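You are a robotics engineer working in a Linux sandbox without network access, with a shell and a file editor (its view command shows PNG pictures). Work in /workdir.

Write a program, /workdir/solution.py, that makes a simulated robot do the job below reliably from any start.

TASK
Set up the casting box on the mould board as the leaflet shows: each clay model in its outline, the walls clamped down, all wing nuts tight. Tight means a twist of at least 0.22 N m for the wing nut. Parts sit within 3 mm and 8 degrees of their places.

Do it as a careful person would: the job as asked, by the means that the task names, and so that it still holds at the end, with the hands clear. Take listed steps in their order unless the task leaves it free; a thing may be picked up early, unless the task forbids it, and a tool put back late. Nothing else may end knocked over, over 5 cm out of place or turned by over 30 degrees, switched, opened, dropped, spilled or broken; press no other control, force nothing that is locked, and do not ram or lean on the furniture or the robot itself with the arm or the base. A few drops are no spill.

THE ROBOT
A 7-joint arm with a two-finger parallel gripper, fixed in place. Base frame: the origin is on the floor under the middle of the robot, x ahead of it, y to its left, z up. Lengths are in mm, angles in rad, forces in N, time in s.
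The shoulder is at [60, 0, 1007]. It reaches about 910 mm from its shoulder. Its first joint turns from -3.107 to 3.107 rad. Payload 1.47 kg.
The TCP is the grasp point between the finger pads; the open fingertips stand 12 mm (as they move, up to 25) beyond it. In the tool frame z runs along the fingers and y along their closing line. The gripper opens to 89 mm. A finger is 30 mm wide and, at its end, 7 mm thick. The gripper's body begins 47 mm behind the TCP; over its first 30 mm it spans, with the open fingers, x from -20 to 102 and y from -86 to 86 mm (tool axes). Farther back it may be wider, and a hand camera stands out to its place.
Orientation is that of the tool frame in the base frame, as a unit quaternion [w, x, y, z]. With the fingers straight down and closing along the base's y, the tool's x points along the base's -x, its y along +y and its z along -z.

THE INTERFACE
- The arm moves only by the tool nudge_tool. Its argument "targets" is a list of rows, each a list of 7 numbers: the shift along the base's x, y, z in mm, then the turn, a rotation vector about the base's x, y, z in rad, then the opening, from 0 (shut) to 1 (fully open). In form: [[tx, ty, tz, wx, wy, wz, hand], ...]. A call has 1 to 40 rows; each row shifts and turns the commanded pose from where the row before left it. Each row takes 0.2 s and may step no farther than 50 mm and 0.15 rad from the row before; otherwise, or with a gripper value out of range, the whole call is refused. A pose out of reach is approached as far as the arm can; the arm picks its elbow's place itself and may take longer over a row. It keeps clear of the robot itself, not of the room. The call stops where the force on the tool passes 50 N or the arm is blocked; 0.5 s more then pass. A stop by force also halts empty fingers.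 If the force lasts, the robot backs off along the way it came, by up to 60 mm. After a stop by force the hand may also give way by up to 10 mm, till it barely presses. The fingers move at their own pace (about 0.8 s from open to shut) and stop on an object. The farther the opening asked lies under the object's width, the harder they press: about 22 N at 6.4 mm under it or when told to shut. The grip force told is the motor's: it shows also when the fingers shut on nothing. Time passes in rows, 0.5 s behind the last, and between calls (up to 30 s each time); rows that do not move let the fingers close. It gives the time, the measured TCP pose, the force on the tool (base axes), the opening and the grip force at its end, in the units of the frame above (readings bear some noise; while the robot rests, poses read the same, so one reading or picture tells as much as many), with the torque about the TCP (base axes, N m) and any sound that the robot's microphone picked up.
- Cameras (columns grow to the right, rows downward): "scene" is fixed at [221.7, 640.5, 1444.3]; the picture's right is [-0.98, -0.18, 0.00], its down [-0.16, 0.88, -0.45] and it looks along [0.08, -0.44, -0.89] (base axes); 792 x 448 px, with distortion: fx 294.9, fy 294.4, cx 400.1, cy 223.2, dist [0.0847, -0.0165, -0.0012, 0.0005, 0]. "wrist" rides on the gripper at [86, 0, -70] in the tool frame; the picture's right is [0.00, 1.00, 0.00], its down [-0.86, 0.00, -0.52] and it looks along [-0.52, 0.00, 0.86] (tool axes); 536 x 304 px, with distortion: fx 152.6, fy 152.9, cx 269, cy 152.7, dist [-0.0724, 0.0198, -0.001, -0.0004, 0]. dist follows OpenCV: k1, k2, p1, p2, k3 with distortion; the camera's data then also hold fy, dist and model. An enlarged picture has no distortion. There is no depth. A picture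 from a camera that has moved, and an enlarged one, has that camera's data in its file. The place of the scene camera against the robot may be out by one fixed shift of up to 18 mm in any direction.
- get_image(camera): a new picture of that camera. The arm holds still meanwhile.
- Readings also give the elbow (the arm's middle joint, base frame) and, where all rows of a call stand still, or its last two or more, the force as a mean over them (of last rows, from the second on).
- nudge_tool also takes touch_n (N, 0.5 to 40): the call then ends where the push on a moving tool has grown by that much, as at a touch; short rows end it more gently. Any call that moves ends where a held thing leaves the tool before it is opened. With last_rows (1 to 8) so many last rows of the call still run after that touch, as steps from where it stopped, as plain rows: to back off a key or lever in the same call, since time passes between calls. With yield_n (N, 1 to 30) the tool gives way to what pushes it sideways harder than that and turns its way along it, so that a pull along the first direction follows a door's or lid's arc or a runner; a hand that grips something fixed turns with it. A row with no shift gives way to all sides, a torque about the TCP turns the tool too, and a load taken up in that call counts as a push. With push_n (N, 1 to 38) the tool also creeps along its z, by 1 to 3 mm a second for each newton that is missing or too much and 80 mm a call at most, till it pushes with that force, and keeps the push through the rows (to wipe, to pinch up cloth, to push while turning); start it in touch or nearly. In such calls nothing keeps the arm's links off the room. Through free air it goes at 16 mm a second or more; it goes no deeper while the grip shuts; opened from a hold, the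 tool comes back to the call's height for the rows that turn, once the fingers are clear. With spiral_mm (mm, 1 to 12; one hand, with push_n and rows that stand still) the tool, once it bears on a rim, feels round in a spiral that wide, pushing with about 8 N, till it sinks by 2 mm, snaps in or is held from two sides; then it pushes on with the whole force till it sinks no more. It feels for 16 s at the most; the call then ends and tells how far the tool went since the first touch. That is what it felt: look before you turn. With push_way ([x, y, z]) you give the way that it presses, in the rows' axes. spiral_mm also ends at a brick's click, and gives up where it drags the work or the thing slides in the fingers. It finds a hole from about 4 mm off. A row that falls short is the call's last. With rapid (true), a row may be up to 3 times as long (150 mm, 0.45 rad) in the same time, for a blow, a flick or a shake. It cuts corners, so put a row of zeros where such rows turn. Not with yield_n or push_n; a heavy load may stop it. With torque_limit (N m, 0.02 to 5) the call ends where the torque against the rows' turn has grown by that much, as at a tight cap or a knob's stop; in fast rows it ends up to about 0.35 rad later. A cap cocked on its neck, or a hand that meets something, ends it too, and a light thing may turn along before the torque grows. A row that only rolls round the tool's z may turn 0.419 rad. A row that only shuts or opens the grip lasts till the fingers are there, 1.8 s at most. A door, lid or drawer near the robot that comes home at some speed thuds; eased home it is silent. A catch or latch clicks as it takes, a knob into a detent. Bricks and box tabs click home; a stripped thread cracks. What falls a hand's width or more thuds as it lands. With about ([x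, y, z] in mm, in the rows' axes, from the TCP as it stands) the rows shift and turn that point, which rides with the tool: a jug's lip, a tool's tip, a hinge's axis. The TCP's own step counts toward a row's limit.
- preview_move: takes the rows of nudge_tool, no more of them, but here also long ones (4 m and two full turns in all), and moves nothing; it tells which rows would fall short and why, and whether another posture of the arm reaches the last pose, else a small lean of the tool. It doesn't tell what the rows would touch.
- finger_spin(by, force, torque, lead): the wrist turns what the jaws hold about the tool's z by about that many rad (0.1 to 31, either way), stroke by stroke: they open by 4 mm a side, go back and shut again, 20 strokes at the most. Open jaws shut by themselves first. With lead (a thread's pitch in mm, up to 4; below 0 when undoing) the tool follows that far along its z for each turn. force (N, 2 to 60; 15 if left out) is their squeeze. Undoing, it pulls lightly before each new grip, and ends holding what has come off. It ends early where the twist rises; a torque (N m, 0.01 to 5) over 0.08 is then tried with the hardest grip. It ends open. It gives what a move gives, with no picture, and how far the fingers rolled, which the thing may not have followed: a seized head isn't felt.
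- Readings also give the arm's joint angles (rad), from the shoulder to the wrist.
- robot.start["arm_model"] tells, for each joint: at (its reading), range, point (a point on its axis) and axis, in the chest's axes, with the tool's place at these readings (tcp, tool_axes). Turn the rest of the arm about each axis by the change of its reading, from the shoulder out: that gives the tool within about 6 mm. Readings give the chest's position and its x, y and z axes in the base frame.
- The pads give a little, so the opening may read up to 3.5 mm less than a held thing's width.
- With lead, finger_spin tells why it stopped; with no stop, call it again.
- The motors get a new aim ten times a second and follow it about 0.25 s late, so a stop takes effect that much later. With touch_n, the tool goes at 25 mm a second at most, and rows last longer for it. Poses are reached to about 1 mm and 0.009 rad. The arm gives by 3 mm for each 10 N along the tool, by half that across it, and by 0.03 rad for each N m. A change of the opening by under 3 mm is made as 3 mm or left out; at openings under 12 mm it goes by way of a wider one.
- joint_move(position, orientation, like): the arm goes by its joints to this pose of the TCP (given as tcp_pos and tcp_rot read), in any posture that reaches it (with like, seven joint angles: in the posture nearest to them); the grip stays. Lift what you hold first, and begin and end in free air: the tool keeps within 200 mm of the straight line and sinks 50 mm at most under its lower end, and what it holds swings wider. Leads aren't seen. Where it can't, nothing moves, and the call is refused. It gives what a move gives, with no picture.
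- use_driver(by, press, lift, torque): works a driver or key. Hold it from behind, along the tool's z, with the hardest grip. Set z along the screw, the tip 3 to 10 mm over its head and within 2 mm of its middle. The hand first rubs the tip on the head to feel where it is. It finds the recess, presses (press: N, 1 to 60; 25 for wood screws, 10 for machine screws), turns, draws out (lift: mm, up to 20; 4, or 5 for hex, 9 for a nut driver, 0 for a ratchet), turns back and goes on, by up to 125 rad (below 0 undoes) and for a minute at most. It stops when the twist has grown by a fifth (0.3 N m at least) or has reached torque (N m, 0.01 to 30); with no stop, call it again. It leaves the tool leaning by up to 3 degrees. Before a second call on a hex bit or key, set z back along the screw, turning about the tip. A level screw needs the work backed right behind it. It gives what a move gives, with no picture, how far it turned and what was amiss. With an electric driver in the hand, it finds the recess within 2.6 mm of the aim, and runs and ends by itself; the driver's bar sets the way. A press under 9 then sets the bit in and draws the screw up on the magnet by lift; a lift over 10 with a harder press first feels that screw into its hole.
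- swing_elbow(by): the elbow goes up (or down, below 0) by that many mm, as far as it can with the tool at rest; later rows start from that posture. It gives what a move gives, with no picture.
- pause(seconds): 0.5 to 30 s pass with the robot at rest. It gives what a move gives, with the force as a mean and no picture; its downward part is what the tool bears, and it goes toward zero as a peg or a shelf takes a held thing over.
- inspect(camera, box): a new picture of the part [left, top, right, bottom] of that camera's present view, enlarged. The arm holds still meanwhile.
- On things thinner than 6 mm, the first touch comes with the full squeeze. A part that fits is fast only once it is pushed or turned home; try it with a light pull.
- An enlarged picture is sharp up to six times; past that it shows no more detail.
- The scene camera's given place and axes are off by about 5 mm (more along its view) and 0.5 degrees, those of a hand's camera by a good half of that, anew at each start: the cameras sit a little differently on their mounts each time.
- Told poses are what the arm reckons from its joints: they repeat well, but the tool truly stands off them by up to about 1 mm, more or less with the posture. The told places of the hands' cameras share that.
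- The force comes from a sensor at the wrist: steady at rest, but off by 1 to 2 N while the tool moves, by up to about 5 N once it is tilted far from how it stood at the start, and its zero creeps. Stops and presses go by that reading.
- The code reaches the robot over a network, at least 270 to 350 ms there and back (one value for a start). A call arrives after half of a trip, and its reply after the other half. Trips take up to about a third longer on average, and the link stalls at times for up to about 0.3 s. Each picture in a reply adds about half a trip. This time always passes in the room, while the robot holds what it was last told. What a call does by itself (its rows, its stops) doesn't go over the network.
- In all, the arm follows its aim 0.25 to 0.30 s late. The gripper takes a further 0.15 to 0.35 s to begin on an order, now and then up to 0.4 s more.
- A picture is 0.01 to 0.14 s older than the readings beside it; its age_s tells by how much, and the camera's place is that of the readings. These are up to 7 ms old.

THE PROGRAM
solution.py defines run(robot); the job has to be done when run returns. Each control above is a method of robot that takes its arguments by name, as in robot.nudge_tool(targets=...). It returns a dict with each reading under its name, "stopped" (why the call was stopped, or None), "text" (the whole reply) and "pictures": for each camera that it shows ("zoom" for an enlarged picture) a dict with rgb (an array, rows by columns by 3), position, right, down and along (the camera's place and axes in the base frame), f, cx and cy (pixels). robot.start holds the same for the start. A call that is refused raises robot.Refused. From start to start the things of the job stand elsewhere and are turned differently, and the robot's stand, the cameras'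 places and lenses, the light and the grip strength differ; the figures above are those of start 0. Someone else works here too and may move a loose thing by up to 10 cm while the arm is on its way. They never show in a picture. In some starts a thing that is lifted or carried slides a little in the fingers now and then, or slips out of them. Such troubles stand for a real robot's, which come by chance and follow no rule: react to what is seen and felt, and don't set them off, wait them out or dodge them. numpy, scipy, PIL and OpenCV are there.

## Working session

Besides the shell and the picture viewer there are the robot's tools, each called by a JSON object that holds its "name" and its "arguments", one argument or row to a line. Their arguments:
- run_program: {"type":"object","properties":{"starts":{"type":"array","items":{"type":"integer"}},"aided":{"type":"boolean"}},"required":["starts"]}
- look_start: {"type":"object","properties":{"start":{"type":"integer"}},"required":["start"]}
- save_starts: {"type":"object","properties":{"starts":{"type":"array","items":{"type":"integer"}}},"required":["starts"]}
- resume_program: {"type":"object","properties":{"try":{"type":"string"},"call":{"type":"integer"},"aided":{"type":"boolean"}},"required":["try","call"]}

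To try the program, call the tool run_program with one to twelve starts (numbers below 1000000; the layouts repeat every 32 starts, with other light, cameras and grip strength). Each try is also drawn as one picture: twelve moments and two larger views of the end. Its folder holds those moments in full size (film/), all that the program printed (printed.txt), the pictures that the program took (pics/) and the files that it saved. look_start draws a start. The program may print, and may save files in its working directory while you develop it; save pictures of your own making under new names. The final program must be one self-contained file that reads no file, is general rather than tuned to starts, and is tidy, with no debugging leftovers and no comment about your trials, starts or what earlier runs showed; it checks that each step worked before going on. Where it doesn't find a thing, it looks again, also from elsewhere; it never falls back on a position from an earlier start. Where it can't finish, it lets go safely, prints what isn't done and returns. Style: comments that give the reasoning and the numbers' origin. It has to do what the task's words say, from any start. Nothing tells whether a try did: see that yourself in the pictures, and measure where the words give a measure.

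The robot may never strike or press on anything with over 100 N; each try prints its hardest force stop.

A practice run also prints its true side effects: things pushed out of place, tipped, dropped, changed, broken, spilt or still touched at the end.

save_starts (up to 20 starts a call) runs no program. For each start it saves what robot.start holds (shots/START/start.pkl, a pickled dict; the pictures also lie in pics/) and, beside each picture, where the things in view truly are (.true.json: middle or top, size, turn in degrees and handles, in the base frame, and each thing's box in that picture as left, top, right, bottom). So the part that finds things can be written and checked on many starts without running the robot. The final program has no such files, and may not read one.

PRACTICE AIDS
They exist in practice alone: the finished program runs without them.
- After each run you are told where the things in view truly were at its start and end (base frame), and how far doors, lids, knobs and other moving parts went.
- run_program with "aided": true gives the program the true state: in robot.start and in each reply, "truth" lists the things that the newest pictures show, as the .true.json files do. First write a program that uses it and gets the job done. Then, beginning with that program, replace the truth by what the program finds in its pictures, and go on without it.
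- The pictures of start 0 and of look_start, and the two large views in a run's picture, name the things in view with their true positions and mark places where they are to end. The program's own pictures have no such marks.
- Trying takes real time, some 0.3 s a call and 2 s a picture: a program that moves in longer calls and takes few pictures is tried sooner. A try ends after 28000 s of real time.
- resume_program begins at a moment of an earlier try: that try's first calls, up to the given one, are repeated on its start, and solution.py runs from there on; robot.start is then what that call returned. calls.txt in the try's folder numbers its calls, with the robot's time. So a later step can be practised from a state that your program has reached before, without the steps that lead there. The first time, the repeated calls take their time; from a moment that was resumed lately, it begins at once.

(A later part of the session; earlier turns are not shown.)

```bash
cd /workdir && cat dev/p1*.py dev/p2*.py
```

```text
import contextlib
import functools
import itertools

import cv2
import numpy as np
from scipy import fft, ndimage, optimize
from scipy.spatial.transform import Rotation

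# ---------------------------------------------------------------------------
# Poses are 4 x 4 matrices; lengths are in mm, angles in rad.
# ---------------------------------------------------------------------------
UP = np.array([0.0, 0.0, 1.0])


def pose(p=(0, 0, 0), turn=(0, 0, 0)):
    """The pose at p, turned by the rotation vector turn."""
    T = np.eye(4)
    T[:3, :3] = Rotation.from_rotvec(turn).as_matrix()
    T[:3, 3] = p
    return T


def flat(x, y, z, yaw=0.0):
    return pose((x, y, z), (0, 0, yaw))


def inv(T):
    return np.linalg.inv(T)


def apply(T, points):
    return np.asarray(points, float) @ T[:3, :3].T + T[:3, 3]


def rotvec(T):
    return Rotation.from_matrix(T[:3, :3]).as_rotvec()


def yaw_of(T):
    return np.arctan2(T[1, 0], T[0, 0])


def lean_of(T):
    """The angle between a pose's z axis and the vertical."""
    return np.arccos(np.clip(T[2, 2], -1, 1))


def wrap(angle, period=2 * np.pi):
    return (angle + period / 2) % period - period / 2


def unit(v):
    v = np.asarray(v, float)
    return v / np.maximum(np.linalg.norm(v, axis=-1, keepdims=True), 1e-9)


def shifted(T, shift):
    """T moved by a shift in the outer frame."""
    return pose(shift) @ T


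def box(points, T, margin):
    """The corners of a box round points that are given in the frame T."""
    return apply(T, list(itertools.product(*zip(points.min(0) - margin, points.max(0) + margin))))


def stepped(T, step, axes):
    """T shifted by step[:3] and turned about its origin by step[3:], both given in axes."""
    out = T.copy()
    out[:3, :3] = Rotation.from_rotvec(axes @ step[3:]).as_matrix() @ T[:3, :3]
    out[:3, 3] += axes @ step[:3]
    return out


def difference(T, start, axes):
    """The step that leads from start to T (the inverse of stepped)."""
    return np.r_[axes.T @ (T[:3, 3] - start[:3, 3]), axes.T @ rotvec(T @ inv(start))]


# ---------------------------------------------------------------------------
# Shapes: unions of convex prisms, with the edges that a camera can see.
# ---------------------------------------------------------------------------
def oval(x, y, a, b=None, sides=40):
    t = np.linspace(0, 2 * np.pi, sides, endpoint=False)
    return np.c_[x + a * np.cos(t), y + (b or a) * np.sin(t)]


def rect(x0, x1, y0, y1):
    return np.array([[x0, y0], [x1, y0], [x1, y1], [x0, y1]], float)


def mirrored(*polygons):
    """The polygons and their mirror images across x = 0."""
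    return [np.array(p, float) * (s, 1) for p in polygons for s in (1, -1)]


# Stands a prism that is drawn in x and y up, so that its drawing lies in x and z.
STANDING = pose(turn=(np.pi / 2, 0, 0))


class Shape:
    lines = False

    def __init__(self, prisms, holes=(), step=1.5, bevel=0.0):
        """prisms: (convex polygon, from z, to z[, frame]); holes: rims as (x, y, z, radius, facing).

        The edges are sampled every step mm. bevel is how far rounding sets an edge back.
        """
        self.hulls, self.corners, samples = [], [], []
        for polygon, z0, z1, *frame in prisms:
            samples.append(self._add_prism(np.array(polygon, float), z0, z1, *frame or [np.eye(4)], step))
        samples = np.vstack(samples)
        point, _, face_a, face_b = np.split(samples[:, :12], 4, axis=1)
        # An edge that lies inside the union or flush in a neighbour's face doesn't show.
        buried = self.holds(point + 0.2 * face_a - 0.1 * face_b) | self.holds(point + 0.2 * face_b - 0.1 * face_a)
        samples[:, :3] -= bevel * unit(face_a + face_b) * samples[:, 12:]
        samples = [samples[~buried]]
        for x, y, z, radius, facing in holes:
            t = np.linspace(0, 2 * np.pi, 28, endpoint=False)
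            out = np.c_[np.cos(t), np.sin(t), 0 * t]
            face = np.tile(facing * UP, (len(t), 1))
            samples.append(np.c_[(x, y, z) + radius * out, np.cross(UP, out), face, face, 1 + 0 * t])
        samples = np.vstack(samples)
        self.point, self.tangent, self.face_a, self.face_b = np.split(samples[:, :12], 4, axis=1)
        self.sharp = samples[:, 12] > 0
        self.bevel = bevel
        self.vertices = np.vstack(self.corners)
        self.middle = (self.vertices.min(0) + self.vertices.max(0)) / 2
        self.radius = np.linalg.norm(self.vertices - self.middle, axis=1).max()

    def _add_prism(self, a, z0, z1, frame, step):
        if cv2.contourArea(a.astype(np.float32), True) < 0:
            a = a[::-1]
        low, high = (np.c_[a, np.full(len(a), z)] for z in (z0, z1))
        side = unit(np.cross(np.roll(low, -1, 0) - low, UP))
        edges = []
        for i in range(len(a)):
            j = (i + 1) % len(a)
            # Sides that meet at under 25 degrees stand for one curved face.
            edges += [(low[i], low[j], side[i], -UP, 1), (high[i], high[j], side[i], UP, 1),
                      (low[j], high[j], side[i], side[j], side[i] @ side[j] < 0.9)]
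        samples = []
        for p, q, face_a, face_b, sharp in edges:
            n = max(1, round(np.linalg.norm(q - p) / step))
            points = apply(frame, p + (np.arange(n)[:, None] + 0.5) / n * (q - p))
            ways = np.array([unit(q - p), face_a, face_b]) @ frame[:3, :3].T
            samples.append(np.c_[points, np.tile(np.r_[ways.ravel(), sharp], (n, 1))])
        normals = np.vstack([side, UP, -UP]) @ frame[:3, :3].T
        self.hulls.append((normals, (normals * apply(frame, np.vstack([low, high[0], low[0]]))).sum(1)))
        self.corners.append(apply(frame, np.vstack([low, high])))
        return np.vstack(samples)

    def holds(self, points):
        return np.any([(points @ normals.T < offsets).all(1) for normals, offsets in self.hulls], axis=0)

    def hides(self, points, eye, margin):
        """Which points the shape, grown by margin, hides from the eye (all in its own frame)."""
        ray, hidden = eye - points, np.zeros(len(points), bool)
        if (np.linalg.norm(np.cross(unit(ray), self.middle - eye), axis=1) > self.radius + 2).all():
            return hidden
        for normals, offsets in self.hulls:
            rate = ray @ normals.T + 1e-9
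            cut = (offsets + margin - points @ normals.T) / rate
            enter = np.where(rate < 0, cut, 0).max(1).clip(0)
            hidden |= np.where(rate > 0, cut, 1).min(1).clip(None, 1) > enter
        return hidden

    def edges_from(self, eye):
        """Indices of the edge samples that show from a point in the shape's own frame."""
        ray = eye - self.point
        front_a, front_b = (ray * self.face_a).sum(1) > 0, (ray * self.face_b).sum(1) > 0
        seen = np.flatnonzero(np.where(self.sharp, front_a | front_b, front_a != front_b))
        return seen[~self.hides(self.point[seen], eye, -0.15 - self.bevel)]

    def edges_seen(self, T, picture, screens=()):
        """Indices of the edge samples that show in a picture with the shape at T.

        screens: other things, as (shape, pose), that may stand in the way.
        """
        shown = picture.shows(apply(T, self.point), 4)
        if not shown.any():
            return np.flatnonzero(shown)
        seen = self.edges_from(apply(inv(T), picture.eye))
        seen = seen[shown[seen]]
        for shape, place in picture.screens + list(screens):
            to_screen = inv(place)
            seen = seen[~shape.hides(apply(to_screen @ T, self.point[seen]), apply(to_screen, picture.eye), 0.7)]
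        return seen


# ---------------------------------------------------------------------------
# Pictures, and fitting shapes to the edges in them.
# ---------------------------------------------------------------------------
def told_camera(data):
    T = np.eye(4)
    u, _, v = np.linalg.svd(np.array([data["right"], data["down"], data["along"]]).T)
    T[:3, :3], T[:3, 3] = u @ v, data["position"]
    return T


class Picture:
    def __init__(self, data, correction=np.eye(4), screens=()):
        """correction: the camera's true pose in the frame of its told pose. screens: the fingers."""
        self.rgb, self.screens = data["rgb"], list(screens)
        self.f = np.array([data["f"], data.get("fy", data["f"])])
        self.centre = np.array([data["cx"], data["cy"]]) - 0.5    # told from the first pixel's corner
        self.dist = data.get("dist")
        self.told = told_camera(data)
        self.correct(correction)
        # The square root evens out the contrast of edges in light and in shade.
        self.tone = cv2.GaussianBlur(np.sqrt(self.rgb.astype(np.float32) + 8), (0, 0), 0.9)
        self._tensors = {}

    def correct(self, correction):
        self.camera = self.told @ correction
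        self.eye = self.camera[:3, 3]

    def local(self, points):
        return (points - self.eye) @ self.camera[:3, :3]

    def project(self, points):
        X = self.local(np.asarray(points, float))
        xy = X[..., :2] / np.maximum(X[..., 2:], 1e-3)
        if self.dist is not None:
            k1, k2, p1, p2, k3 = self.dist
            x, y = xy[..., 0].clip(-4, 4), xy[..., 1].clip(-4, 4)
            r2 = x * x + y * y
            k = 1 + r2 * (k1 + r2 * (k2 + r2 * k3))
            k = np.where(r2 < 5, k, 9)    # the lens polynomial means nothing far outside the view
            xy = np.stack([x * k + 2 * p1 * x * y + p2 * (r2 + 2 * x * x),
                           y * k + 2 * p2 * x * y + p1 * (r2 + 2 * y * y)], -1)
        return xy * self.f + self.centre

    def shows(self, points, border=0):
        uv = self.project(points)
        size = np.array(self.rgb.shape[1::-1])
        return (self.local(points)[..., 2] > 5) & (uv >= border).all(-1) & (uv <= size - 1 - border).all(-1)

    def pixels_per_mm(self, points):
        return self.f[0] / self.local(points)[..., 2]

    def sample(self, image, pixels):
        uv = pixels.astype(np.float32)
        return cv2.remap(image, uv[..., 0], uv[..., 1], cv2.INTER_LINEAR, borderMode=cv2.BORDER_REPLICATE)

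    def across(self, points, tangents):
        """The pixels of edge points and the edges' normals in the picture."""
        uv = self.project(points)
        return uv, unit(self.project(points + 0.2 * tangents) - uv)[:, ::-1] * (1, -1)

    def edge_score(self, pixels, normals, blur):
        """From 0 to 1: how well the picture, blurred by so many pixels, shows an edge with this normal."""
        blur = max(1, round(blur))
        if blur not in self._tensors:
            tone = cv2.GaussianBlur(self.tone, (0, 0), blur)
            gx, gy = (cv2.Sobel(tone, -1, i, 1 - i, scale=blur / 8) for i in (1, 0))
            self._tensors[blur] = np.dstack([(gx * gx).sum(2), (gx * gy).sum(2), (gy * gy).sum(2)])
        xx, xy, yy = np.moveaxis(self.sample(self._tensors[blur], pixels), -1, 0)
        nx, ny = normals.T
        over = xx * nx * nx + 2 * xy * nx * ny + yy * ny * ny
        strength = (np.sqrt(over.clip(0)) - 1.5 * np.sqrt((xx + yy - over).clip(0))).clip(0)
        return strength / (strength + 0.3)

    def find_edges(self, points, tangents, reach, lines=False):
        """Looks reach mm to both sides of predicted edge points (or of thin dark lines).

        Returns the pixels found, the normals, and a weight from 0 to 1 for each.
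        """
        uv, normals = self.across(points, tangents)
        span = np.maximum(reach * self.pixels_per_mm(points), 2.0)
        steps = np.arange(-np.ceil(span.max()) - 2, np.ceil(span.max()) + 2.1, 0.5)
        profile = self.sample(self.tone, uv[:, None] + steps[:, None] * normals[:, None])
        if lines:
            strength = ndimage.gaussian_filter1d(profile.mean(2), 2.0, axis=1, order=2).clip(0) * 16
        else:
            strength = np.linalg.norm(np.gradient(profile, axis=1), axis=2) * 2
        left, mid, right = strength[:, :-2], strength[:, 1:-1], strength[:, 2:]
        near = np.exp(-(steps[1:-1] / span[:, None]) ** 2) * (np.abs(steps[1:-1]) <= span[:, None])
        merit = (mid >= left) & (mid > right) & (mid > 0.08)
        merit = merit * mid / (mid + 0.4) * near
        best = (np.arange(len(uv)), merit.argmax(1))
        left, mid, right = left[best], mid[best], right[best]
        offset = steps[1:-1][best[1]] + 0.25 * (right - left) / np.maximum(2 * mid - left - right, 1e-6)
        weight = np.where(merit[best] > 0, mid / (mid + 0.2), 0)
        return uv + np.where(weight > 0, offset, 0)[:, None] * normals, normals, weight


class Fit:
    """A fitted pose. support: the share of the edges in view that were found where it puts them."""

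    def __init__(self, T, support, count):
        self.T, self.support, self.count = T, support, count


def refine(shape, T, pictures, spread, axes=np.eye(3), expected=None, screens=(),
           reaches=(2.5, 1.8, 1.2, 0.8, 0.6, 0.5)):
    """Gauss-Newton fit of a shape's edges, starting at T and searching ever less far.

    spread: how far the pose may be from expected (three shifts and three turns, in axes).
    """
    expected = T if expected is None else expected
    nudges = np.diag([0.1] * 3 + [0.002] * 3)
    support = count = 0
    for reach in reaches:
        matches = []
        for picture in pictures:
            seen = shape.edges_seen(T, picture, screens)
            if len(seen):
                points = apply(T, shape.point[seen])
                found = picture.find_edges(points, shape.tangent[seen] @ T[:3, :3].T, reach, shape.lines)
                matches.append((picture, shape.point[seen], picture.pixels_per_mm(points), *found))
        if not matches:
            return Fit(T, 0, 0)

        def misses(T):
            return np.concatenate([((p.project(apply(T, points)) - uv) * normals).sum(1) / scale
                                   for p, points, scale, uv, normals, _ in matches])

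        trust = np.concatenate([m[-1] for m in matches])
        for _ in range(2):
            miss = misses(T)
            J = np.array([(misses(stepped(T, n, axes)) - miss) / n.sum() for n in nudges]).T
            # Neighbouring samples share their errors, so each counts as good to 0.5 mm only.
            weight = trust / (1 + (miss / (0.4 * reach)) ** 2) / 0.5 ** 2
            prior = 1 / np.square(spread)
            step = -np.linalg.solve(J.T * weight @ J + np.diag(prior),
                                    J.T @ (weight * miss) + prior * difference(T, expected, axes))
            T = stepped(T, step, axes)
        # An edge counts as found within 0.45 mm, or within 0.7 pixels where those are coarser.
        slack = np.maximum(0.45, 0.7 / np.concatenate([m[2] for m in matches]))
        support, count = np.mean((trust > 0.3) & (np.abs(misses(T)) < slack)), len(trust)
    return Fit(T, support, count)


def sweep(shape, poses, shifts, pictures, blur, screens=(), keep=3):
    """Tries each pose with each shift on pictures blurred by blur mm; gives the best poses, shifted."""
    results = []
    for T in poses:
        total, count = np.zeros(len(shifts)), 0
        for picture in pictures:
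            seen = shape.edges_seen(T, picture, screens)
            seen = seen[::max(1, len(seen) // 120)]
            if len(seen):
                points = apply(T, shape.point[seen])
                _, normals = picture.across(points, shape.tangent[seen] @ T[:3, :3].T)
                scale = picture.pixels_per_mm(points).mean()
                total += picture.edge_score(picture.project(points + shifts[:, None]), normals, blur * scale).sum(1)
                count += len(seen)
        results.append((total.max() / (count + 10), shifted(T, shifts[total.argmax()])))
    return [T for _, T in sorted(results, key=lambda r: -r[0])[:keep]]


def grid(a, b, half_a, half_b, step):
    """Shifts along the directions a and b."""
    i, j = np.meshgrid(*(step * np.arange(-int(h / step), int(h / step) + 1) for h in (half_a, half_b)))
    return i.reshape(-1, 1) * np.asarray(a, float) + j.reshape(-1, 1) * np.asarray(b, float)


# ---------------------------------------------------------------------------
# The kit. Its sizes were measured in close-ups from the hand camera.
# Board frame: origin in the middle of its top, x along the long grooves,
# y toward the row of animals.
# ---------------------------------------------------------------------------
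BOARD_HALF, BOARD_THICK = (142.0, 137.0), 18.0
GROOVE_X, GROOVE_Y, GROOVE_HALF, GROOVE_DEPTH = 100.0, 72.0, 5.25, 6.0
STUD_Y, STUD_TOP = 118.0, 84.2
STUDS = [(sx * GROOVE_X, sy * STUD_Y) for sy in (1, -1) for sx in (-1, 1)]
MODEL_THICK, WALL_HEIGHT, BAR_THICK, WASHER_THICK = 12.0, 52.0, 12.0, 8.0
WALL_TOP = WALL_HEIGHT - GROOVE_DEPTH
NUT_HEIGHT, NUT_SPAN, NUT_HUB = 21.0, 42.0, 8.0
PITCH = 1.25    # the studs are M8
THREAD_START = 7.7    # a nut slides down its stud until it is this far above its washer


def leaf_outline():
    t = np.linspace(-1, 1, 25)[:-1]
    half = np.c_[12.8 * (1 - t * t) ** 0.75, 22.8 * t]
    return [np.vstack([half, -half])]


# Each model's place on the board and the convex pieces of its outline.
MODELS = {
    "owl": ((-60, 32), [oval(0, -6, 17), oval(0, 9, 16, 11)] + mirrored([(15.6, 23.6), (15.4, 11), (5.2, 18)])),
    "bear": ((0, 32), [oval(0, -3, 19, 17)] + mirrored(oval(14, 13, 7, sides=24))),
    "pig": ((60, 32), [oval(0, -2, 19, 17)] + mirrored([(19.8, 19.6), (17.4, 4), (4.3, 13)])),
    "paw": ((-60, -32), [oval(0, -6.2, 17, 14), rect(-12, 12, 0, 13)]
            + mirrored(oval(14.8, 5.6, 6.7, 7.8, 24), oval(6, 14.7, 6.2, 6.9, 24))),
    "heart": ((0, -32), [np.array([(0, -20.9), (18, -0.1), (0, 7), (-18, -0.1)])] + mirrored(oval(9.5, 7, 11))),
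    "leaf": ((60, -32), leaf_outline()),
}


def wall_shape(half_length, slot, slots_up):
    """A 9 mm board with two slots, 10.7 mm wide and half its height deep, chamfered at their mouths."""
    a, b, c, h = slot - 5.35, slot + 5.35, 2.0, WALL_HEIGHT
    pieces = [np.array([(-a, 0), (a, 0), (a, h - c), (a - c, h), (c - a, h), (-a, h - c)]),
              rect(-half_length, half_length, 0, 25.4)]
    pieces += mirrored([(b, 0), (half_length, 0), (half_length, h), (b + c, h), (b, h - c)])
    return Shape([(p if slots_up else (0, h) + p * (1, -1), -4.5, 4.5, STANDING) for p in pieces],
                 step=2.0, bevel=0.3)


def bar_shape():
    t = np.linspace(0, np.pi / 2, 6)
    corner = np.c_[128.5 + 4.5 * np.cos(t), 7.5 + 4.5 * np.sin(t)]
    outline = np.vstack([corner, corner[::-1] * (-1, 1), -corner, corner[::-1] * (1, -1)])
    return Shape([(outline, 0, BAR_THICK)], [(s * STUD_Y, 0, BAR_THICK, 4.75, 1) for s in (1, -1)],
                 step=2.5, bevel=0.15)


def nut_shape():
    """The origin is in the middle of the hub's foot, the wings spread along x."""
    wing = [(7, 1), (12.1, 2), (NUT_SPAN / 2, 9.9), (NUT_SPAN / 2, NUT_HEIGHT), (12.9, NUT_HEIGHT), (7, 11)]
    return Shape([(oval(0, 0, NUT_HUB, sides=28), 0, 10.9)] + [(w, -2, 2, STANDING) for w in mirrored(wing)],
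                 [(0, 0, 0, 4.25, -1), (0, 0, 10.9, 4.25, 1)], step=1.0, bevel=0.15)


def board_shape():
    def fields(half, groove):
        return [(-half, -groove - GROOVE_HALF), (GROOVE_HALF - groove, groove - GROOVE_HALF),
                (groove + GROOVE_HALF, half)]

    x, y = BOARD_HALF
    prisms = [(rect(-x, x, -y, y), -BOARD_THICK, -GROOVE_DEPTH)]
    prisms += [(rect(*a, *b), -BOARD_THICK, 0) for a in fields(x, GROOVE_X) for b in fields(y, GROOVE_Y)]
    return Shape(prisms, step=3.0, bevel=0.3)


SHAPES = {name: Shape([(p, 0, MODEL_THICK) for p in pieces]) for name, (_, pieces) in MODELS.items()}
SHAPES.update({
    "long wall": wall_shape(124.0, GROOVE_X, True),
    "short wall": wall_shape(96.0, GROOVE_Y, False),
    "bar": bar_shape(),
    "washer": Shape([(oval(0, 0, 11), 0, WASHER_THICK)], [(0, 0, WASHER_THICK, 4.6, 1)], bevel=0.3),
    "nut": nut_shape(),
    # The leaflet is an A3 sheet on a card stand, leaning back by 25 degrees.
    "leaflet": Shape([([(-97, 0), (97, 0), (29, 269)], -210, 210, flat(0, 0, 0, np.pi / 2) @ STANDING)], step=5.0),
    "tub": Shape([(oval(0, 0, 62), 0, 102), (oval(0, 0, 66.5), 102, 113)], step=4.0),
})
BOARD = board_shape()
RACK = Shape([(rect(-57, 57, -88, 88), 0, 17)], step=50)
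# A stud ends in a 1 mm chamfer.
STUD = Shape([(oval(0, 0, 3.95, sides=20), 0, STUD_TOP - 1)], [(0, 0, STUD_TOP, 3.0, 1)], step=2.0)


class Outlines:
    """The lines printed on the board, which run 1.5 mm outside the models. They are fitted like a shape."""
    lines = True

    def __init__(self):
        points, tangents = [], []
        for name, (place, _) in MODELS.items():
            shape = SHAPES[name]
            foot = np.flatnonzero(shape.face_b[:, 2] < -0.5)
            line = shape.point[foot] + 1.5 * shape.face_a[foot]
            clear = np.linalg.norm(line[:, None] - shape.point[foot], axis=2).min(1) > 1.45
            points.append(line[clear] + (*place, 0))
            tangents.append(shape.tangent[foot][clear])
        self.point, self.tangent = np.vstack(points), np.vstack(tangents)

    def edges_seen(self, T, picture, screens=()):
        return np.flatnonzero(picture.shows(apply(T, self.point), 4))


OUTLINES = Outlines()

# The places of the parts in the board frame, in the leaflet's order.
KIT = {name: [flat(*place, 0)] for name, (place, _) in MODELS.items()}
KIT.update({
    "long wall": [flat(0, side * GROOVE_Y, -GROOVE_DEPTH) for side in (1, -1)],
    "short wall": [flat(side * GROOVE_X, 0, -GROOVE_DEPTH, np.pi / 2) for side in (1, -1)],
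    "bar": [flat(side * GROOVE_X, 0, WALL_TOP, np.pi / 2) for side in (1, -1)],
    "washer": [flat(x, y, WALL_TOP + BAR_THICK) for x, y in STUDS],
    "nut": [flat(x, y, WALL_TOP + BAR_THICK + WASHER_THICK) for x, y in STUDS],
})
```

```bash
cd /workdir && cat dev/p3.py dev/p4.py
```

```text
# ---------------------------------------------------------------------------
# The hand and the arm.
# ---------------------------------------------------------------------------
FULL_GAP = 88.7
FINGERS_DOWN = pose(turn=(0, np.pi, 0))
STILL = np.zeros(6)    # a row that doesn't move


def tip_length(gap):
    """How far the fingertips stand beyond the TCP: they swing on 55 mm links, from 12 out to 25 mm."""
    return np.sqrt(55.0 ** 2 - (gap / 2 - 8.9) ** 2) - 30.0


def box_points(x, y, z, step):
    """Points on the faces of a box, at most step apart."""
    axes = [np.linspace(a, b, int(abs(b - a) / step) + 2) for a, b in (x, y, z)]
    points = np.stack(np.meshgrid(*axes), -1).reshape(-1, 3)
    return points[(np.isclose(points, points.min(0)) | np.isclose(points, points.max(0))).any(1)]


def finger_boxes(gap):
    """A finger is 32 mm wide, 7 mm thick over its last 18 mm and 12 mm thick above."""
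    tip = tip_length(gap)
    return [((-16, 16), (side * gap / 2, side * (gap / 2 + thick)), (tip - top, tip - bottom))
            for side in (1, -1) for thick, bottom, top in ((7, 0, 18), (12, 18, 45))]


@functools.lru_cache(None)
def finger_shape(gap):
    return Shape([(rect(*x, *y), *z) for x, y, z in finger_boxes(gap)], step=20)


@functools.lru_cache(None)
def finger_points(gap):
    return np.vstack([box_points(*box, 3.0) for box in finger_boxes(gap)])


@functools.lru_cache(None)
def body_points(gap):
    """The rest of the hand in the tool frame, as measured in pictures of it."""
    tip = tip_length(gap)
    boxes = [((-22, 22), (-51, 51), (-90, -47)), ((-37, 37), (-51, 51), (-190, -90)),
             ((-57, -34), (-30, 30), (-120, -78)),    # the cable box
             ((69, 107), (-19, 19), (-103, -64)), ((37, 90), (-10, 10), (-150, -95))]    # camera and bracket
    boxes += [((-14, 14), (side * gap / 2, side * (gap / 2 + out)), (tip - 90, tip - above))    # the links
              for side in (1, -1) for out, above in ((20, 42), (31, 56), (42, 68))]
    return np.vstack([box_points(*box, 10.0) for box in boxes])


# The last links, in the tool frame with the wrist at 0: the sixth joint lies 247 mm behind
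# the TCP and 76 mm toward the robot.
WRIST_POINTS = np.vstack([box_points((-45, 45), (-45, 45), (-290, -190), 12.0),
                          box_points((-121, -45), (-75, 75), (-292, -202), 12.0)])


class Failed(Exception):
    """A step didn't work."""


class Arm:
    def __init__(self, robot):
        self.robot = robot
        self._read(robot.start)
        self.aim = self.T
        self.hand = min(1.0, self.gap / FULL_GAP)
        model, chest = robot.start["arm_model"], np.array(robot.start["chest position"])
        self.zero, self.limits = np.array(model["at"]), np.array(model["range"])
        self.points, self.axes = np.array(model["point"]) + chest, unit(model["axis"])
        self.shoulder = self.points[0]
        self.home = pose(np.array(model["tcp"]) + chest)
        self.home[:3, :3] = Rotation.from_matrix(np.array(model["tool_axes"]).T).as_matrix()

    def _read(self, reply):
        w, x, y, z = reply["tcp_rot"]
        self.T = pose(reply["tcp_pos"], Rotation.from_quat([x, y, z, w]).as_rotvec())
        self.gap, self.joints = reply["finger_gap"], np.array(reply["joint angles"])
        self.force, self.torque = np.array(reply["force"]), np.array(reply["wrist_torque"])
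        self.stopped, self.text = reply["stopped"], reply["text"]
        return reply

    def call(self, control, **arguments):
        try:
            return self._read(getattr(self.robot, control)(**arguments))
        except self.robot.Refused as refusal:
            raise Failed(f"the robot refused a move ({refusal})") from refusal

    # A tool pose is described by the bearing, radius and height of the TCP about the shoulder,
    # the wrist's angle, and the lean from the vertical. Paths that are straight in these
    # keep the same distance from the robot and never cross the wrist's end stop.
    def polar(self, T):
        x, y = T[:2, 3] - self.shoulder[:2]
        bearing, axis = np.arctan2(y, x), np.cross(-UP, T[:3, 2])
        lean = unit(axis) * np.arctan2(np.linalg.norm(axis), -T[2, 2])
        yaw = yaw_of(pose(turn=-lean) @ T @ FINGERS_DOWN)
        return np.r_[bearing, np.hypot(x, y), T[2, 3], wrap(bearing - yaw - np.pi), lean[:2]]

    def cartesian(self, polar):
        bearing, radius, z, wrist, *lean = polar
        x, y = self.shoulder[:2] + radius * np.array([np.cos(bearing), np.sin(bearing)])
        return pose((x, y, z), (*lean, 0)) @ flat(0, 0, 0, bearing - wrist - np.pi) @ FINGERS_DOWN

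    def radius(self, point):
        return np.linalg.norm(point[:2] - self.shoulder[:2])

    def posture(self, T):
        """The joints for a tool pose with the elbow straight up (third joint at 0); None if out of reach."""
        bearing, radius, _, wrist, *_ = self.polar(T)
        bend = np.interp(radius, (200, 700), (2.9, 0.9))
        q = np.array([bearing, 1.35 - 0.6 * bend, 0, bend, 0, 1.0, wrist])
        for _ in range(25):
            turns = Rotation.from_rotvec(self.axes * (q - self.zero)[:, None]).as_matrix()
            chain, axes, points = np.eye(4), [], []
            for R, axis, point in zip(turns, self.axes, self.points):
                axes.append(chain[:3, :3] @ axis)
                points.append(apply(chain, point))
                chain = chain @ np.vstack([np.c_[R, point - R @ point], (0, 0, 0, 1)])
            tool = chain @ self.home
            # Lengths count in units of 300 mm, about a link, to be of a size with the angles.
            error = difference(T, tool, np.eye(3)) / (300, 300, 300, 1, 1, 1)
            if np.linalg.norm(error) < 1e-3:
                inside = (q > self.limits[:, 0] + 0.02).all() and (q < self.limits[:, 1] - 0.02).all()
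                return q if inside and q[3] > 0.6 else None    # the arm is stretched straight at 0.4
            J = np.c_[np.cross(axes, tool[:3, 3] - points) / 300, axes].T
            J[:, 2] = 0
            q = q + np.clip(J.T @ np.linalg.solve(J @ J.T + 1e-3 * np.eye(6), error), -0.4, 0.4)
        return None

    def path(self, start, target, step=45.0, turn=0.135):
        """The poses after start on the way to target."""
        a, b = self.polar(start), self.polar(target)
        b[0] = a[0] + wrap(b[0] - a[0])
        length = np.linalg.norm(target[:3, 3] - start[:3, 3])
        if length < 80 and np.linalg.norm(rotvec(target @ inv(start))) < 0.3:
            way = difference(target, start, np.eye(3))
            n = int(max(length / step, np.linalg.norm(way[3:]) / turn)) + 1
            return [stepped(start, way * (i + 1) / n, np.eye(3)) for i in range(n)]
        d = b - a
        length = np.linalg.norm([d[0] * max(a[1], b[1]), d[1], d[2]])
        n = int(max(length / step, np.hypot(d[0] - d[3], 1.5 * np.linalg.norm(d[4:])) / turn) * 1.05) + 1
        return [self.cartesian(a + d * (i + 1) / n) for i in range(n)]

    def rows(self, steps, gaps=None, **options):
        """Runs steps of the commanded pose, each with its own opening if gaps are given."""
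        hands = np.clip(np.divide(gaps, FULL_GAP), 0, 1) if gaps else [self.hand] * len(steps)
        rows = [[*map(float, step), float(hand)] for step, hand in zip(steps, hands)]
        for i in range(0, len(rows), 40):
            self.call("nudge_tool", targets=rows[i:i + 40], **options)
            self.hand = rows[i:i + 40][-1][6]
            if self.stopped:
                self.aim = self.T
                break
            for row in rows[i:i + 40]:
                self.aim = stepped(self.aim, np.array(row[:6]), np.eye(3))

    def follow(self, poses, rest=2, **options):
        """Moves through the poses; rest rows at the end let the lagging motors arrive."""
        steps = [difference(b, a, np.eye(3)) for a, b in zip([self.aim] + poses, poses)]
        self.rows(steps + [STILL] * rest, **options)

    def move(self, target, step=45.0, turn=0.135, **options):
        self.follow(self.path(self.aim, target, step, turn), **options)

    def error(self, target):
        way = difference(target, self.T, np.eye(3))
        return np.linalg.norm(way[:3]), np.linalg.norm(way[3:])

    def settle(self):
        """At rest in free air the tool is where it was told to go, give or take 0.5 mm: this keeps aim true."""
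        self.aim = stepped(self.aim, 0.3 * difference(self.T, self.aim, np.eye(3)), np.eye(3))

    def set_gap(self, gap):
        self.rows([STILL] * 2, [gap] * 2)

    def straighten(self, target):
        """Goes to target by the joints, ending with the elbow over the arm's plane."""
        q = self.posture(target)
        if q is not None:
            x, y, z, w = Rotation.from_matrix(target[:3, :3]).as_quat()
            with contextlib.suppress(Failed):    # the posture only helps, so a refusal does no harm
                self.call("joint_move", position=target[:3, 3].tolist(), orientation=[w, x, y, z], like=q.tolist())
                self.aim = self.T


# ---------------------------------------------------------------------------
# Finding the board, and calibrating the hand camera on it.
# ---------------------------------------------------------------------------
TABLE_HEIGHTS = (710.0, 740.0, 770.0)    # what work tables measure; the board's size tells the true one


def plan_view(picture, image, frame, half, step):
    """The image as it lies on the xy plane of a frame, and its pixels per mm there (0 out of view)."""
    x, y = np.meshgrid(*(np.arange(-h, h + 0.01, step) for h in half))
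    points = apply(frame, np.dstack([x, y, 0 * x]))
    return picture.sample(image, picture.project(points)), picture.shows(points, 2) * picture.pixels_per_mm(points)


def spot_board(picture, around, reach):
    """The best match of a white plate with four grey grooves in a wide picture: (correlation, pose)."""
    step, half = 5.0, 215.0
    whiteness = np.sqrt(picture.rgb.min(2).astype(np.float32))
    x, y = np.meshgrid(*[np.arange(-half, half + 0.01, step / 2)] * 2)
    best = (-1.0, None)
    for z in np.add(TABLE_HEIGHTS, BOARD_THICK):
        view, seen = plan_view(picture, whiteness, flat(*around[:2], z), [reach + half] * 2, step)
        view = np.where(seen, view, np.median(whiteness)).astype(np.float32)
        for yaw in np.radians(np.arange(0, 180, 4)):
            u, v = np.abs(x * np.cos(yaw) + y * np.sin(yaw)), np.abs(y * np.cos(yaw) - x * np.sin(yaw))
            beyond = np.maximum(u - BOARD_HALF[0], v - BOARD_HALF[1])
            groove = (np.abs(u - GROOVE_X) < GROOVE_HALF) | (np.abs(v - GROOVE_Y) < GROOVE_HALF)
            plate = cv2.GaussianBlur((beyond < 0) * (1 - 0.5 * groove), (0, 0), 1)[::2, ::2]
            area = beyond[::2, ::2] < 14    # the plate and a dark rim of table round it
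            plate = (plate - plate[area].mean()) * area
            match, mean, square = (cv2.matchTemplate(image, kernel.astype(np.float32), cv2.TM_CCORR)
                                   for image, kernel in ((view, plate), (view, area / area.sum()),
                                                         (view * view, area / area.sum())))
            match /= np.linalg.norm(plate) * np.sqrt(area.sum() * (square - mean * mean).clip(1))
            _, score, _, cell = cv2.minMaxLoc(match)
            if score > best[0]:
                best = score, flat(*(around[:2] + step * np.array(cell) - reach), z, yaw)
    return best


def fit_outlines(picture, guesses, reach):
    """The board's pose as one close picture shows it, if it lies within reach of one of the guesses."""
    shifts = grid((1, 0, 0), (0, 1, 0), reach, reach, 1.5)
    fits = [refine(OUTLINES, T, [picture], (8, 8, 15, 0.02, 0.02, 0.1), reaches=(3.5, 2.5, 1.8, 1.2, 0.8, 0.6))
            for T in sweep(OUTLINES, guesses, shifts, [picture], 1.0, keep=4)]
    return max(fits, key=lambda fit: fit.support)


def calibrate(pictures, boards):
    """The camera's correction and the board's pose with which all pictures agree.

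    boards: the board's pose as each picture shows it without a correction.
    """
    start = flat(*np.mean([T[:3, 3] for T in boards], axis=0), yaw_of(boards[0]))
    matches = []
    for picture, T in zip(pictures, boards):
        points = apply(T, OUTLINES.point)
        uv, normals, weight = picture.find_edges(points, OUTLINES.tangent @ T[:3, :3].T, 0.6, lines=True)
        good = (weight > 0.3) & picture.shows(points, 4)
        matches.append((picture, OUTLINES.point[good], uv[good],
                        normals[good] / picture.pixels_per_mm(points[good])[:, None]))

    def unpack(x):
        return pose(x[:3], x[3:6]), stepped(start, x[6:], np.eye(3))

    def misses(x):
        correction, board = unpack(x)
        out = []
        for picture, points, uv, normals in matches:
            picture.correct(correction)
            out.append(((picture.project(apply(board, points)) - uv) * normals).sum(1))
        return np.concatenate(out)

    # The board lies level: its two tilts stay at 0.
    free = np.delete(np.eye(12), (9, 10), axis=1) * ([1] * 3 + [0.01] * 3 + [1] * 3 + [0.01])
    solution = optimize.least_squares(lambda x: misses(free @ x), np.zeros(10), loss="soft_l1", f_scale=0.3)
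    return (*unpack(free @ solution.x), np.sqrt(np.mean(misses(free @ solution.x) ** 2)))


# ---------------------------------------------------------------------------
# Finding things that rest on a level surface: their outlines are matched against
# a plan view of the pictures' edges, and the best matches are fitted in full.
# ---------------------------------------------------------------------------
PLAN_STEP = 1.5


class Rest:
    """One way for a shape to rest on a surface at z = 0, centred on the z axis."""

    def __init__(self, kind, turn=np.eye(4), period=2 * np.pi, level=None):
        """period: the turn about the vertical after which it looks the same.

        level: the height of the edges to match, if it isn't that of most edges that show from above.
        """
        shape, R = SHAPES[kind], turn[:3, :3]
        x, y, _ = apply(turn, shape.middle)
        self.T = shifted(turn, (-x, -y, -apply(turn, shape.vertices)[:, 2].min()))
        if level == 0:
            edges = np.flatnonzero(shape.point[:, 2] < 0.1)
        else:
            edges = shape.edges_from(apply(inv(self.T), (1, 2, 5000)))
            edges = edges[np.maximum(shape.face_a[edges] @ R[2], shape.face_b[edges] @ R[2]) > 0.1]
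        points, tangents = apply(self.T, shape.point[edges]), shape.tangent[edges] @ R.T
        self.level = 2 * round(np.median(points[:, 2]) / 2) if level is None else level
        near = (np.abs(points[:, 2] - self.level) < 8) & (np.abs(tangents[:, 2]) < 0.7)
        self.points = points[near] @ (1, 1j, 0)
        self.ways = np.exp(2j * np.angle(tangents[near] @ (1, 1j, 0)))
        # Turns are tried so finely that the outline's tips move by 3 mm.
        self.yaws = np.linspace(0, period, int(period * np.abs(self.points).max() / 3) + 1, endpoint=False)


def shadow(things, eye, frame, half):
    """The cells of a plan view that things cover as seen from the eye, with a rim of 2 mm."""
    mask = np.zeros([int(2 * h / PLAN_STEP) + 1 for h in half[::-1]], np.uint8)
    eye = apply(inv(frame), eye)
    for shape, T in things:
        for corners in shape.corners:
            corners = apply(inv(frame) @ T, corners)
            flattened = eye[:2] + (corners - eye)[:, :2] * eye[2] / (eye[2] - corners[:, 2:]).clip(20)
            cv2.fillConvexPoly(mask, cv2.convexHull(np.round((flattened + half) / PLAN_STEP).astype(np.int32)), 1)
    return cv2.dilate(mask, np.ones((3, 3), np.uint8)) > 0


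def edge_field(pictures, frame, half, known):
    """The edges on a frame's plane as complex numbers: strength from 0 to 1, and twice their direction."""
    total, weights = 0, 1e-9
    for picture in pictures:
        tone, scale = plan_view(picture, picture.tone, frame, half, PLAN_STEP)
        gx, gy = (cv2.Sobel(tone, -1, i, 1 - i, scale=1 / 8) for i in (1, 0))
        field = ((gy - 1j * gx) ** 2).sum(2)
        strength = np.sqrt(np.abs(field)) + 1e-6
        # Where pictures overlap, the one with the finest pixels counts most.
        weight = scale ** 4 * ~shadow(picture.screens + known, picture.eye, frame, half)
        total, weights = total + weight * field / strength / (strength + 0.3), weights + weight
    return ndimage.gaussian_filter(total / weights, 0.8).astype(np.complex64)


class Search:
    """Looks for shapes on the plane of a frame, within half (x, y) of its origin, beside the known things."""

    def __init__(self, pictures, frame, half, known):
        self.pictures, self.frame, self.half = pictures, frame, np.array(half, float)
        # What lies under the plane is background.
        self.known = [(shape, T) for shape, T in known if apply(T, shape.vertices)[:, 2].max() > frame[2, 3] + 1]
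        self.spectra = {}

    def matches(self, rest, keep):
        """The poses at which the outline matches best, with their scores."""
        if rest.level not in self.spectra:
            field = edge_field(self.pictures, self.frame @ flat(0, 0, rest.level), self.half, self.known)
            self.spectra[rest.level] = fft.fft2(field, [fft.next_fast_len(n) for n in field.shape])
        spectrum = self.spectra[rest.level]
        best, best_yaw = np.zeros(spectrum.shape, np.float32), np.zeros(spectrum.shape, np.float32)
        for yaw in rest.yaws:
            cells = np.round(-rest.points * np.exp(1j * yaw) / PLAN_STEP)
            template = np.zeros_like(spectrum)
            np.add.at(template, (cells.imag.astype(int) % best.shape[0], cells.real.astype(int) % best.shape[1]),
                      np.conj(rest.ways * np.exp(2j * yaw)) / len(cells))
            score = fft.ifft2(fft.fft2(template) * spectrum).real
            best_yaw[score > best] = yaw
            best = np.maximum(best, score)
        found = []
        for _ in range(keep):
            _, score, _, (x, y) = cv2.minMaxLoc(best)
            place = flat(*(PLAN_STEP * np.array((x, y)) - self.half), 0, best_yaw[y, x])
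            found.append((score, self.frame @ place @ rest.T))
            # A long thing also matches all along itself.
            axes = int(max(6, rest.points.real.max() / 2.5) / PLAN_STEP), int(5 / PLAN_STEP)
            cv2.ellipse(best, (x, y), axes, float(np.degrees(best_yaw[y, x])), 0, 360, 0, -1)
        return [(score, T) for score, T in found if score > 0.08]

    def find(self, kind, keep, tilt=0.003):
        """The best matches of a kind of thing, which may be off level by tilt, as (merit, fitted pose).

        The merit adds half the match's score to the fit's support: the true thing gets 0.8 to 1.3.
        """
        shape, fits = SHAPES[kind], []
        for rest in RESTS[kind]:
            for score, T in self.matches(rest, keep):
                picture = max(self.pictures, key=lambda p: len(shape.edges_seen(T, p, self.known)) ** 2
                              * p.pixels_per_mm(T[:3, 3]))
                fit = refine(shape, T, [picture], (5, 5, 0.3 + 20 * tilt, tilt, tilt, 0.2), screens=self.known,
                             reaches=(3.5, 2.5, 1.8, 1.2, 0.8, 0.6))
                # A thing of which less than half is in view can't be told from a look-alike.
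                in_view = min(1, 2 * fit.count / len(shape.edges_from(apply(inv(fit.T), picture.eye))))
                fits.append((fit.support * in_view + score / 2, fit.T))
        return fits


# A nut that lies on its side rolls onto one wing, by 14.7 degrees.
RESTS = {name: [Rest(name, period=np.pi if name == "leaf" else 2 * np.pi)] for name in MODELS}
RESTS.update({
    "long wall": [Rest("long wall", period=np.pi)],
    "short wall": [Rest("short wall", period=np.pi)],
    "bar": [Rest("bar", period=np.pi)],
    "washer": [Rest("washer", period=0)],
    "nut": [Rest("nut", pose(turn=(0, roll, 0)) @ STANDING) for roll in (0.257, -0.257)]
           + [Rest("nut", period=np.pi, level=16)],    # midway between the tops of hub and wings
    "leaflet": [Rest("leaflet", flat(0, 0, 0, yaw), np.pi, level=0) for yaw in (0, np.pi)],
    "tub": [Rest("tub", period=0, level=0)],
})
```

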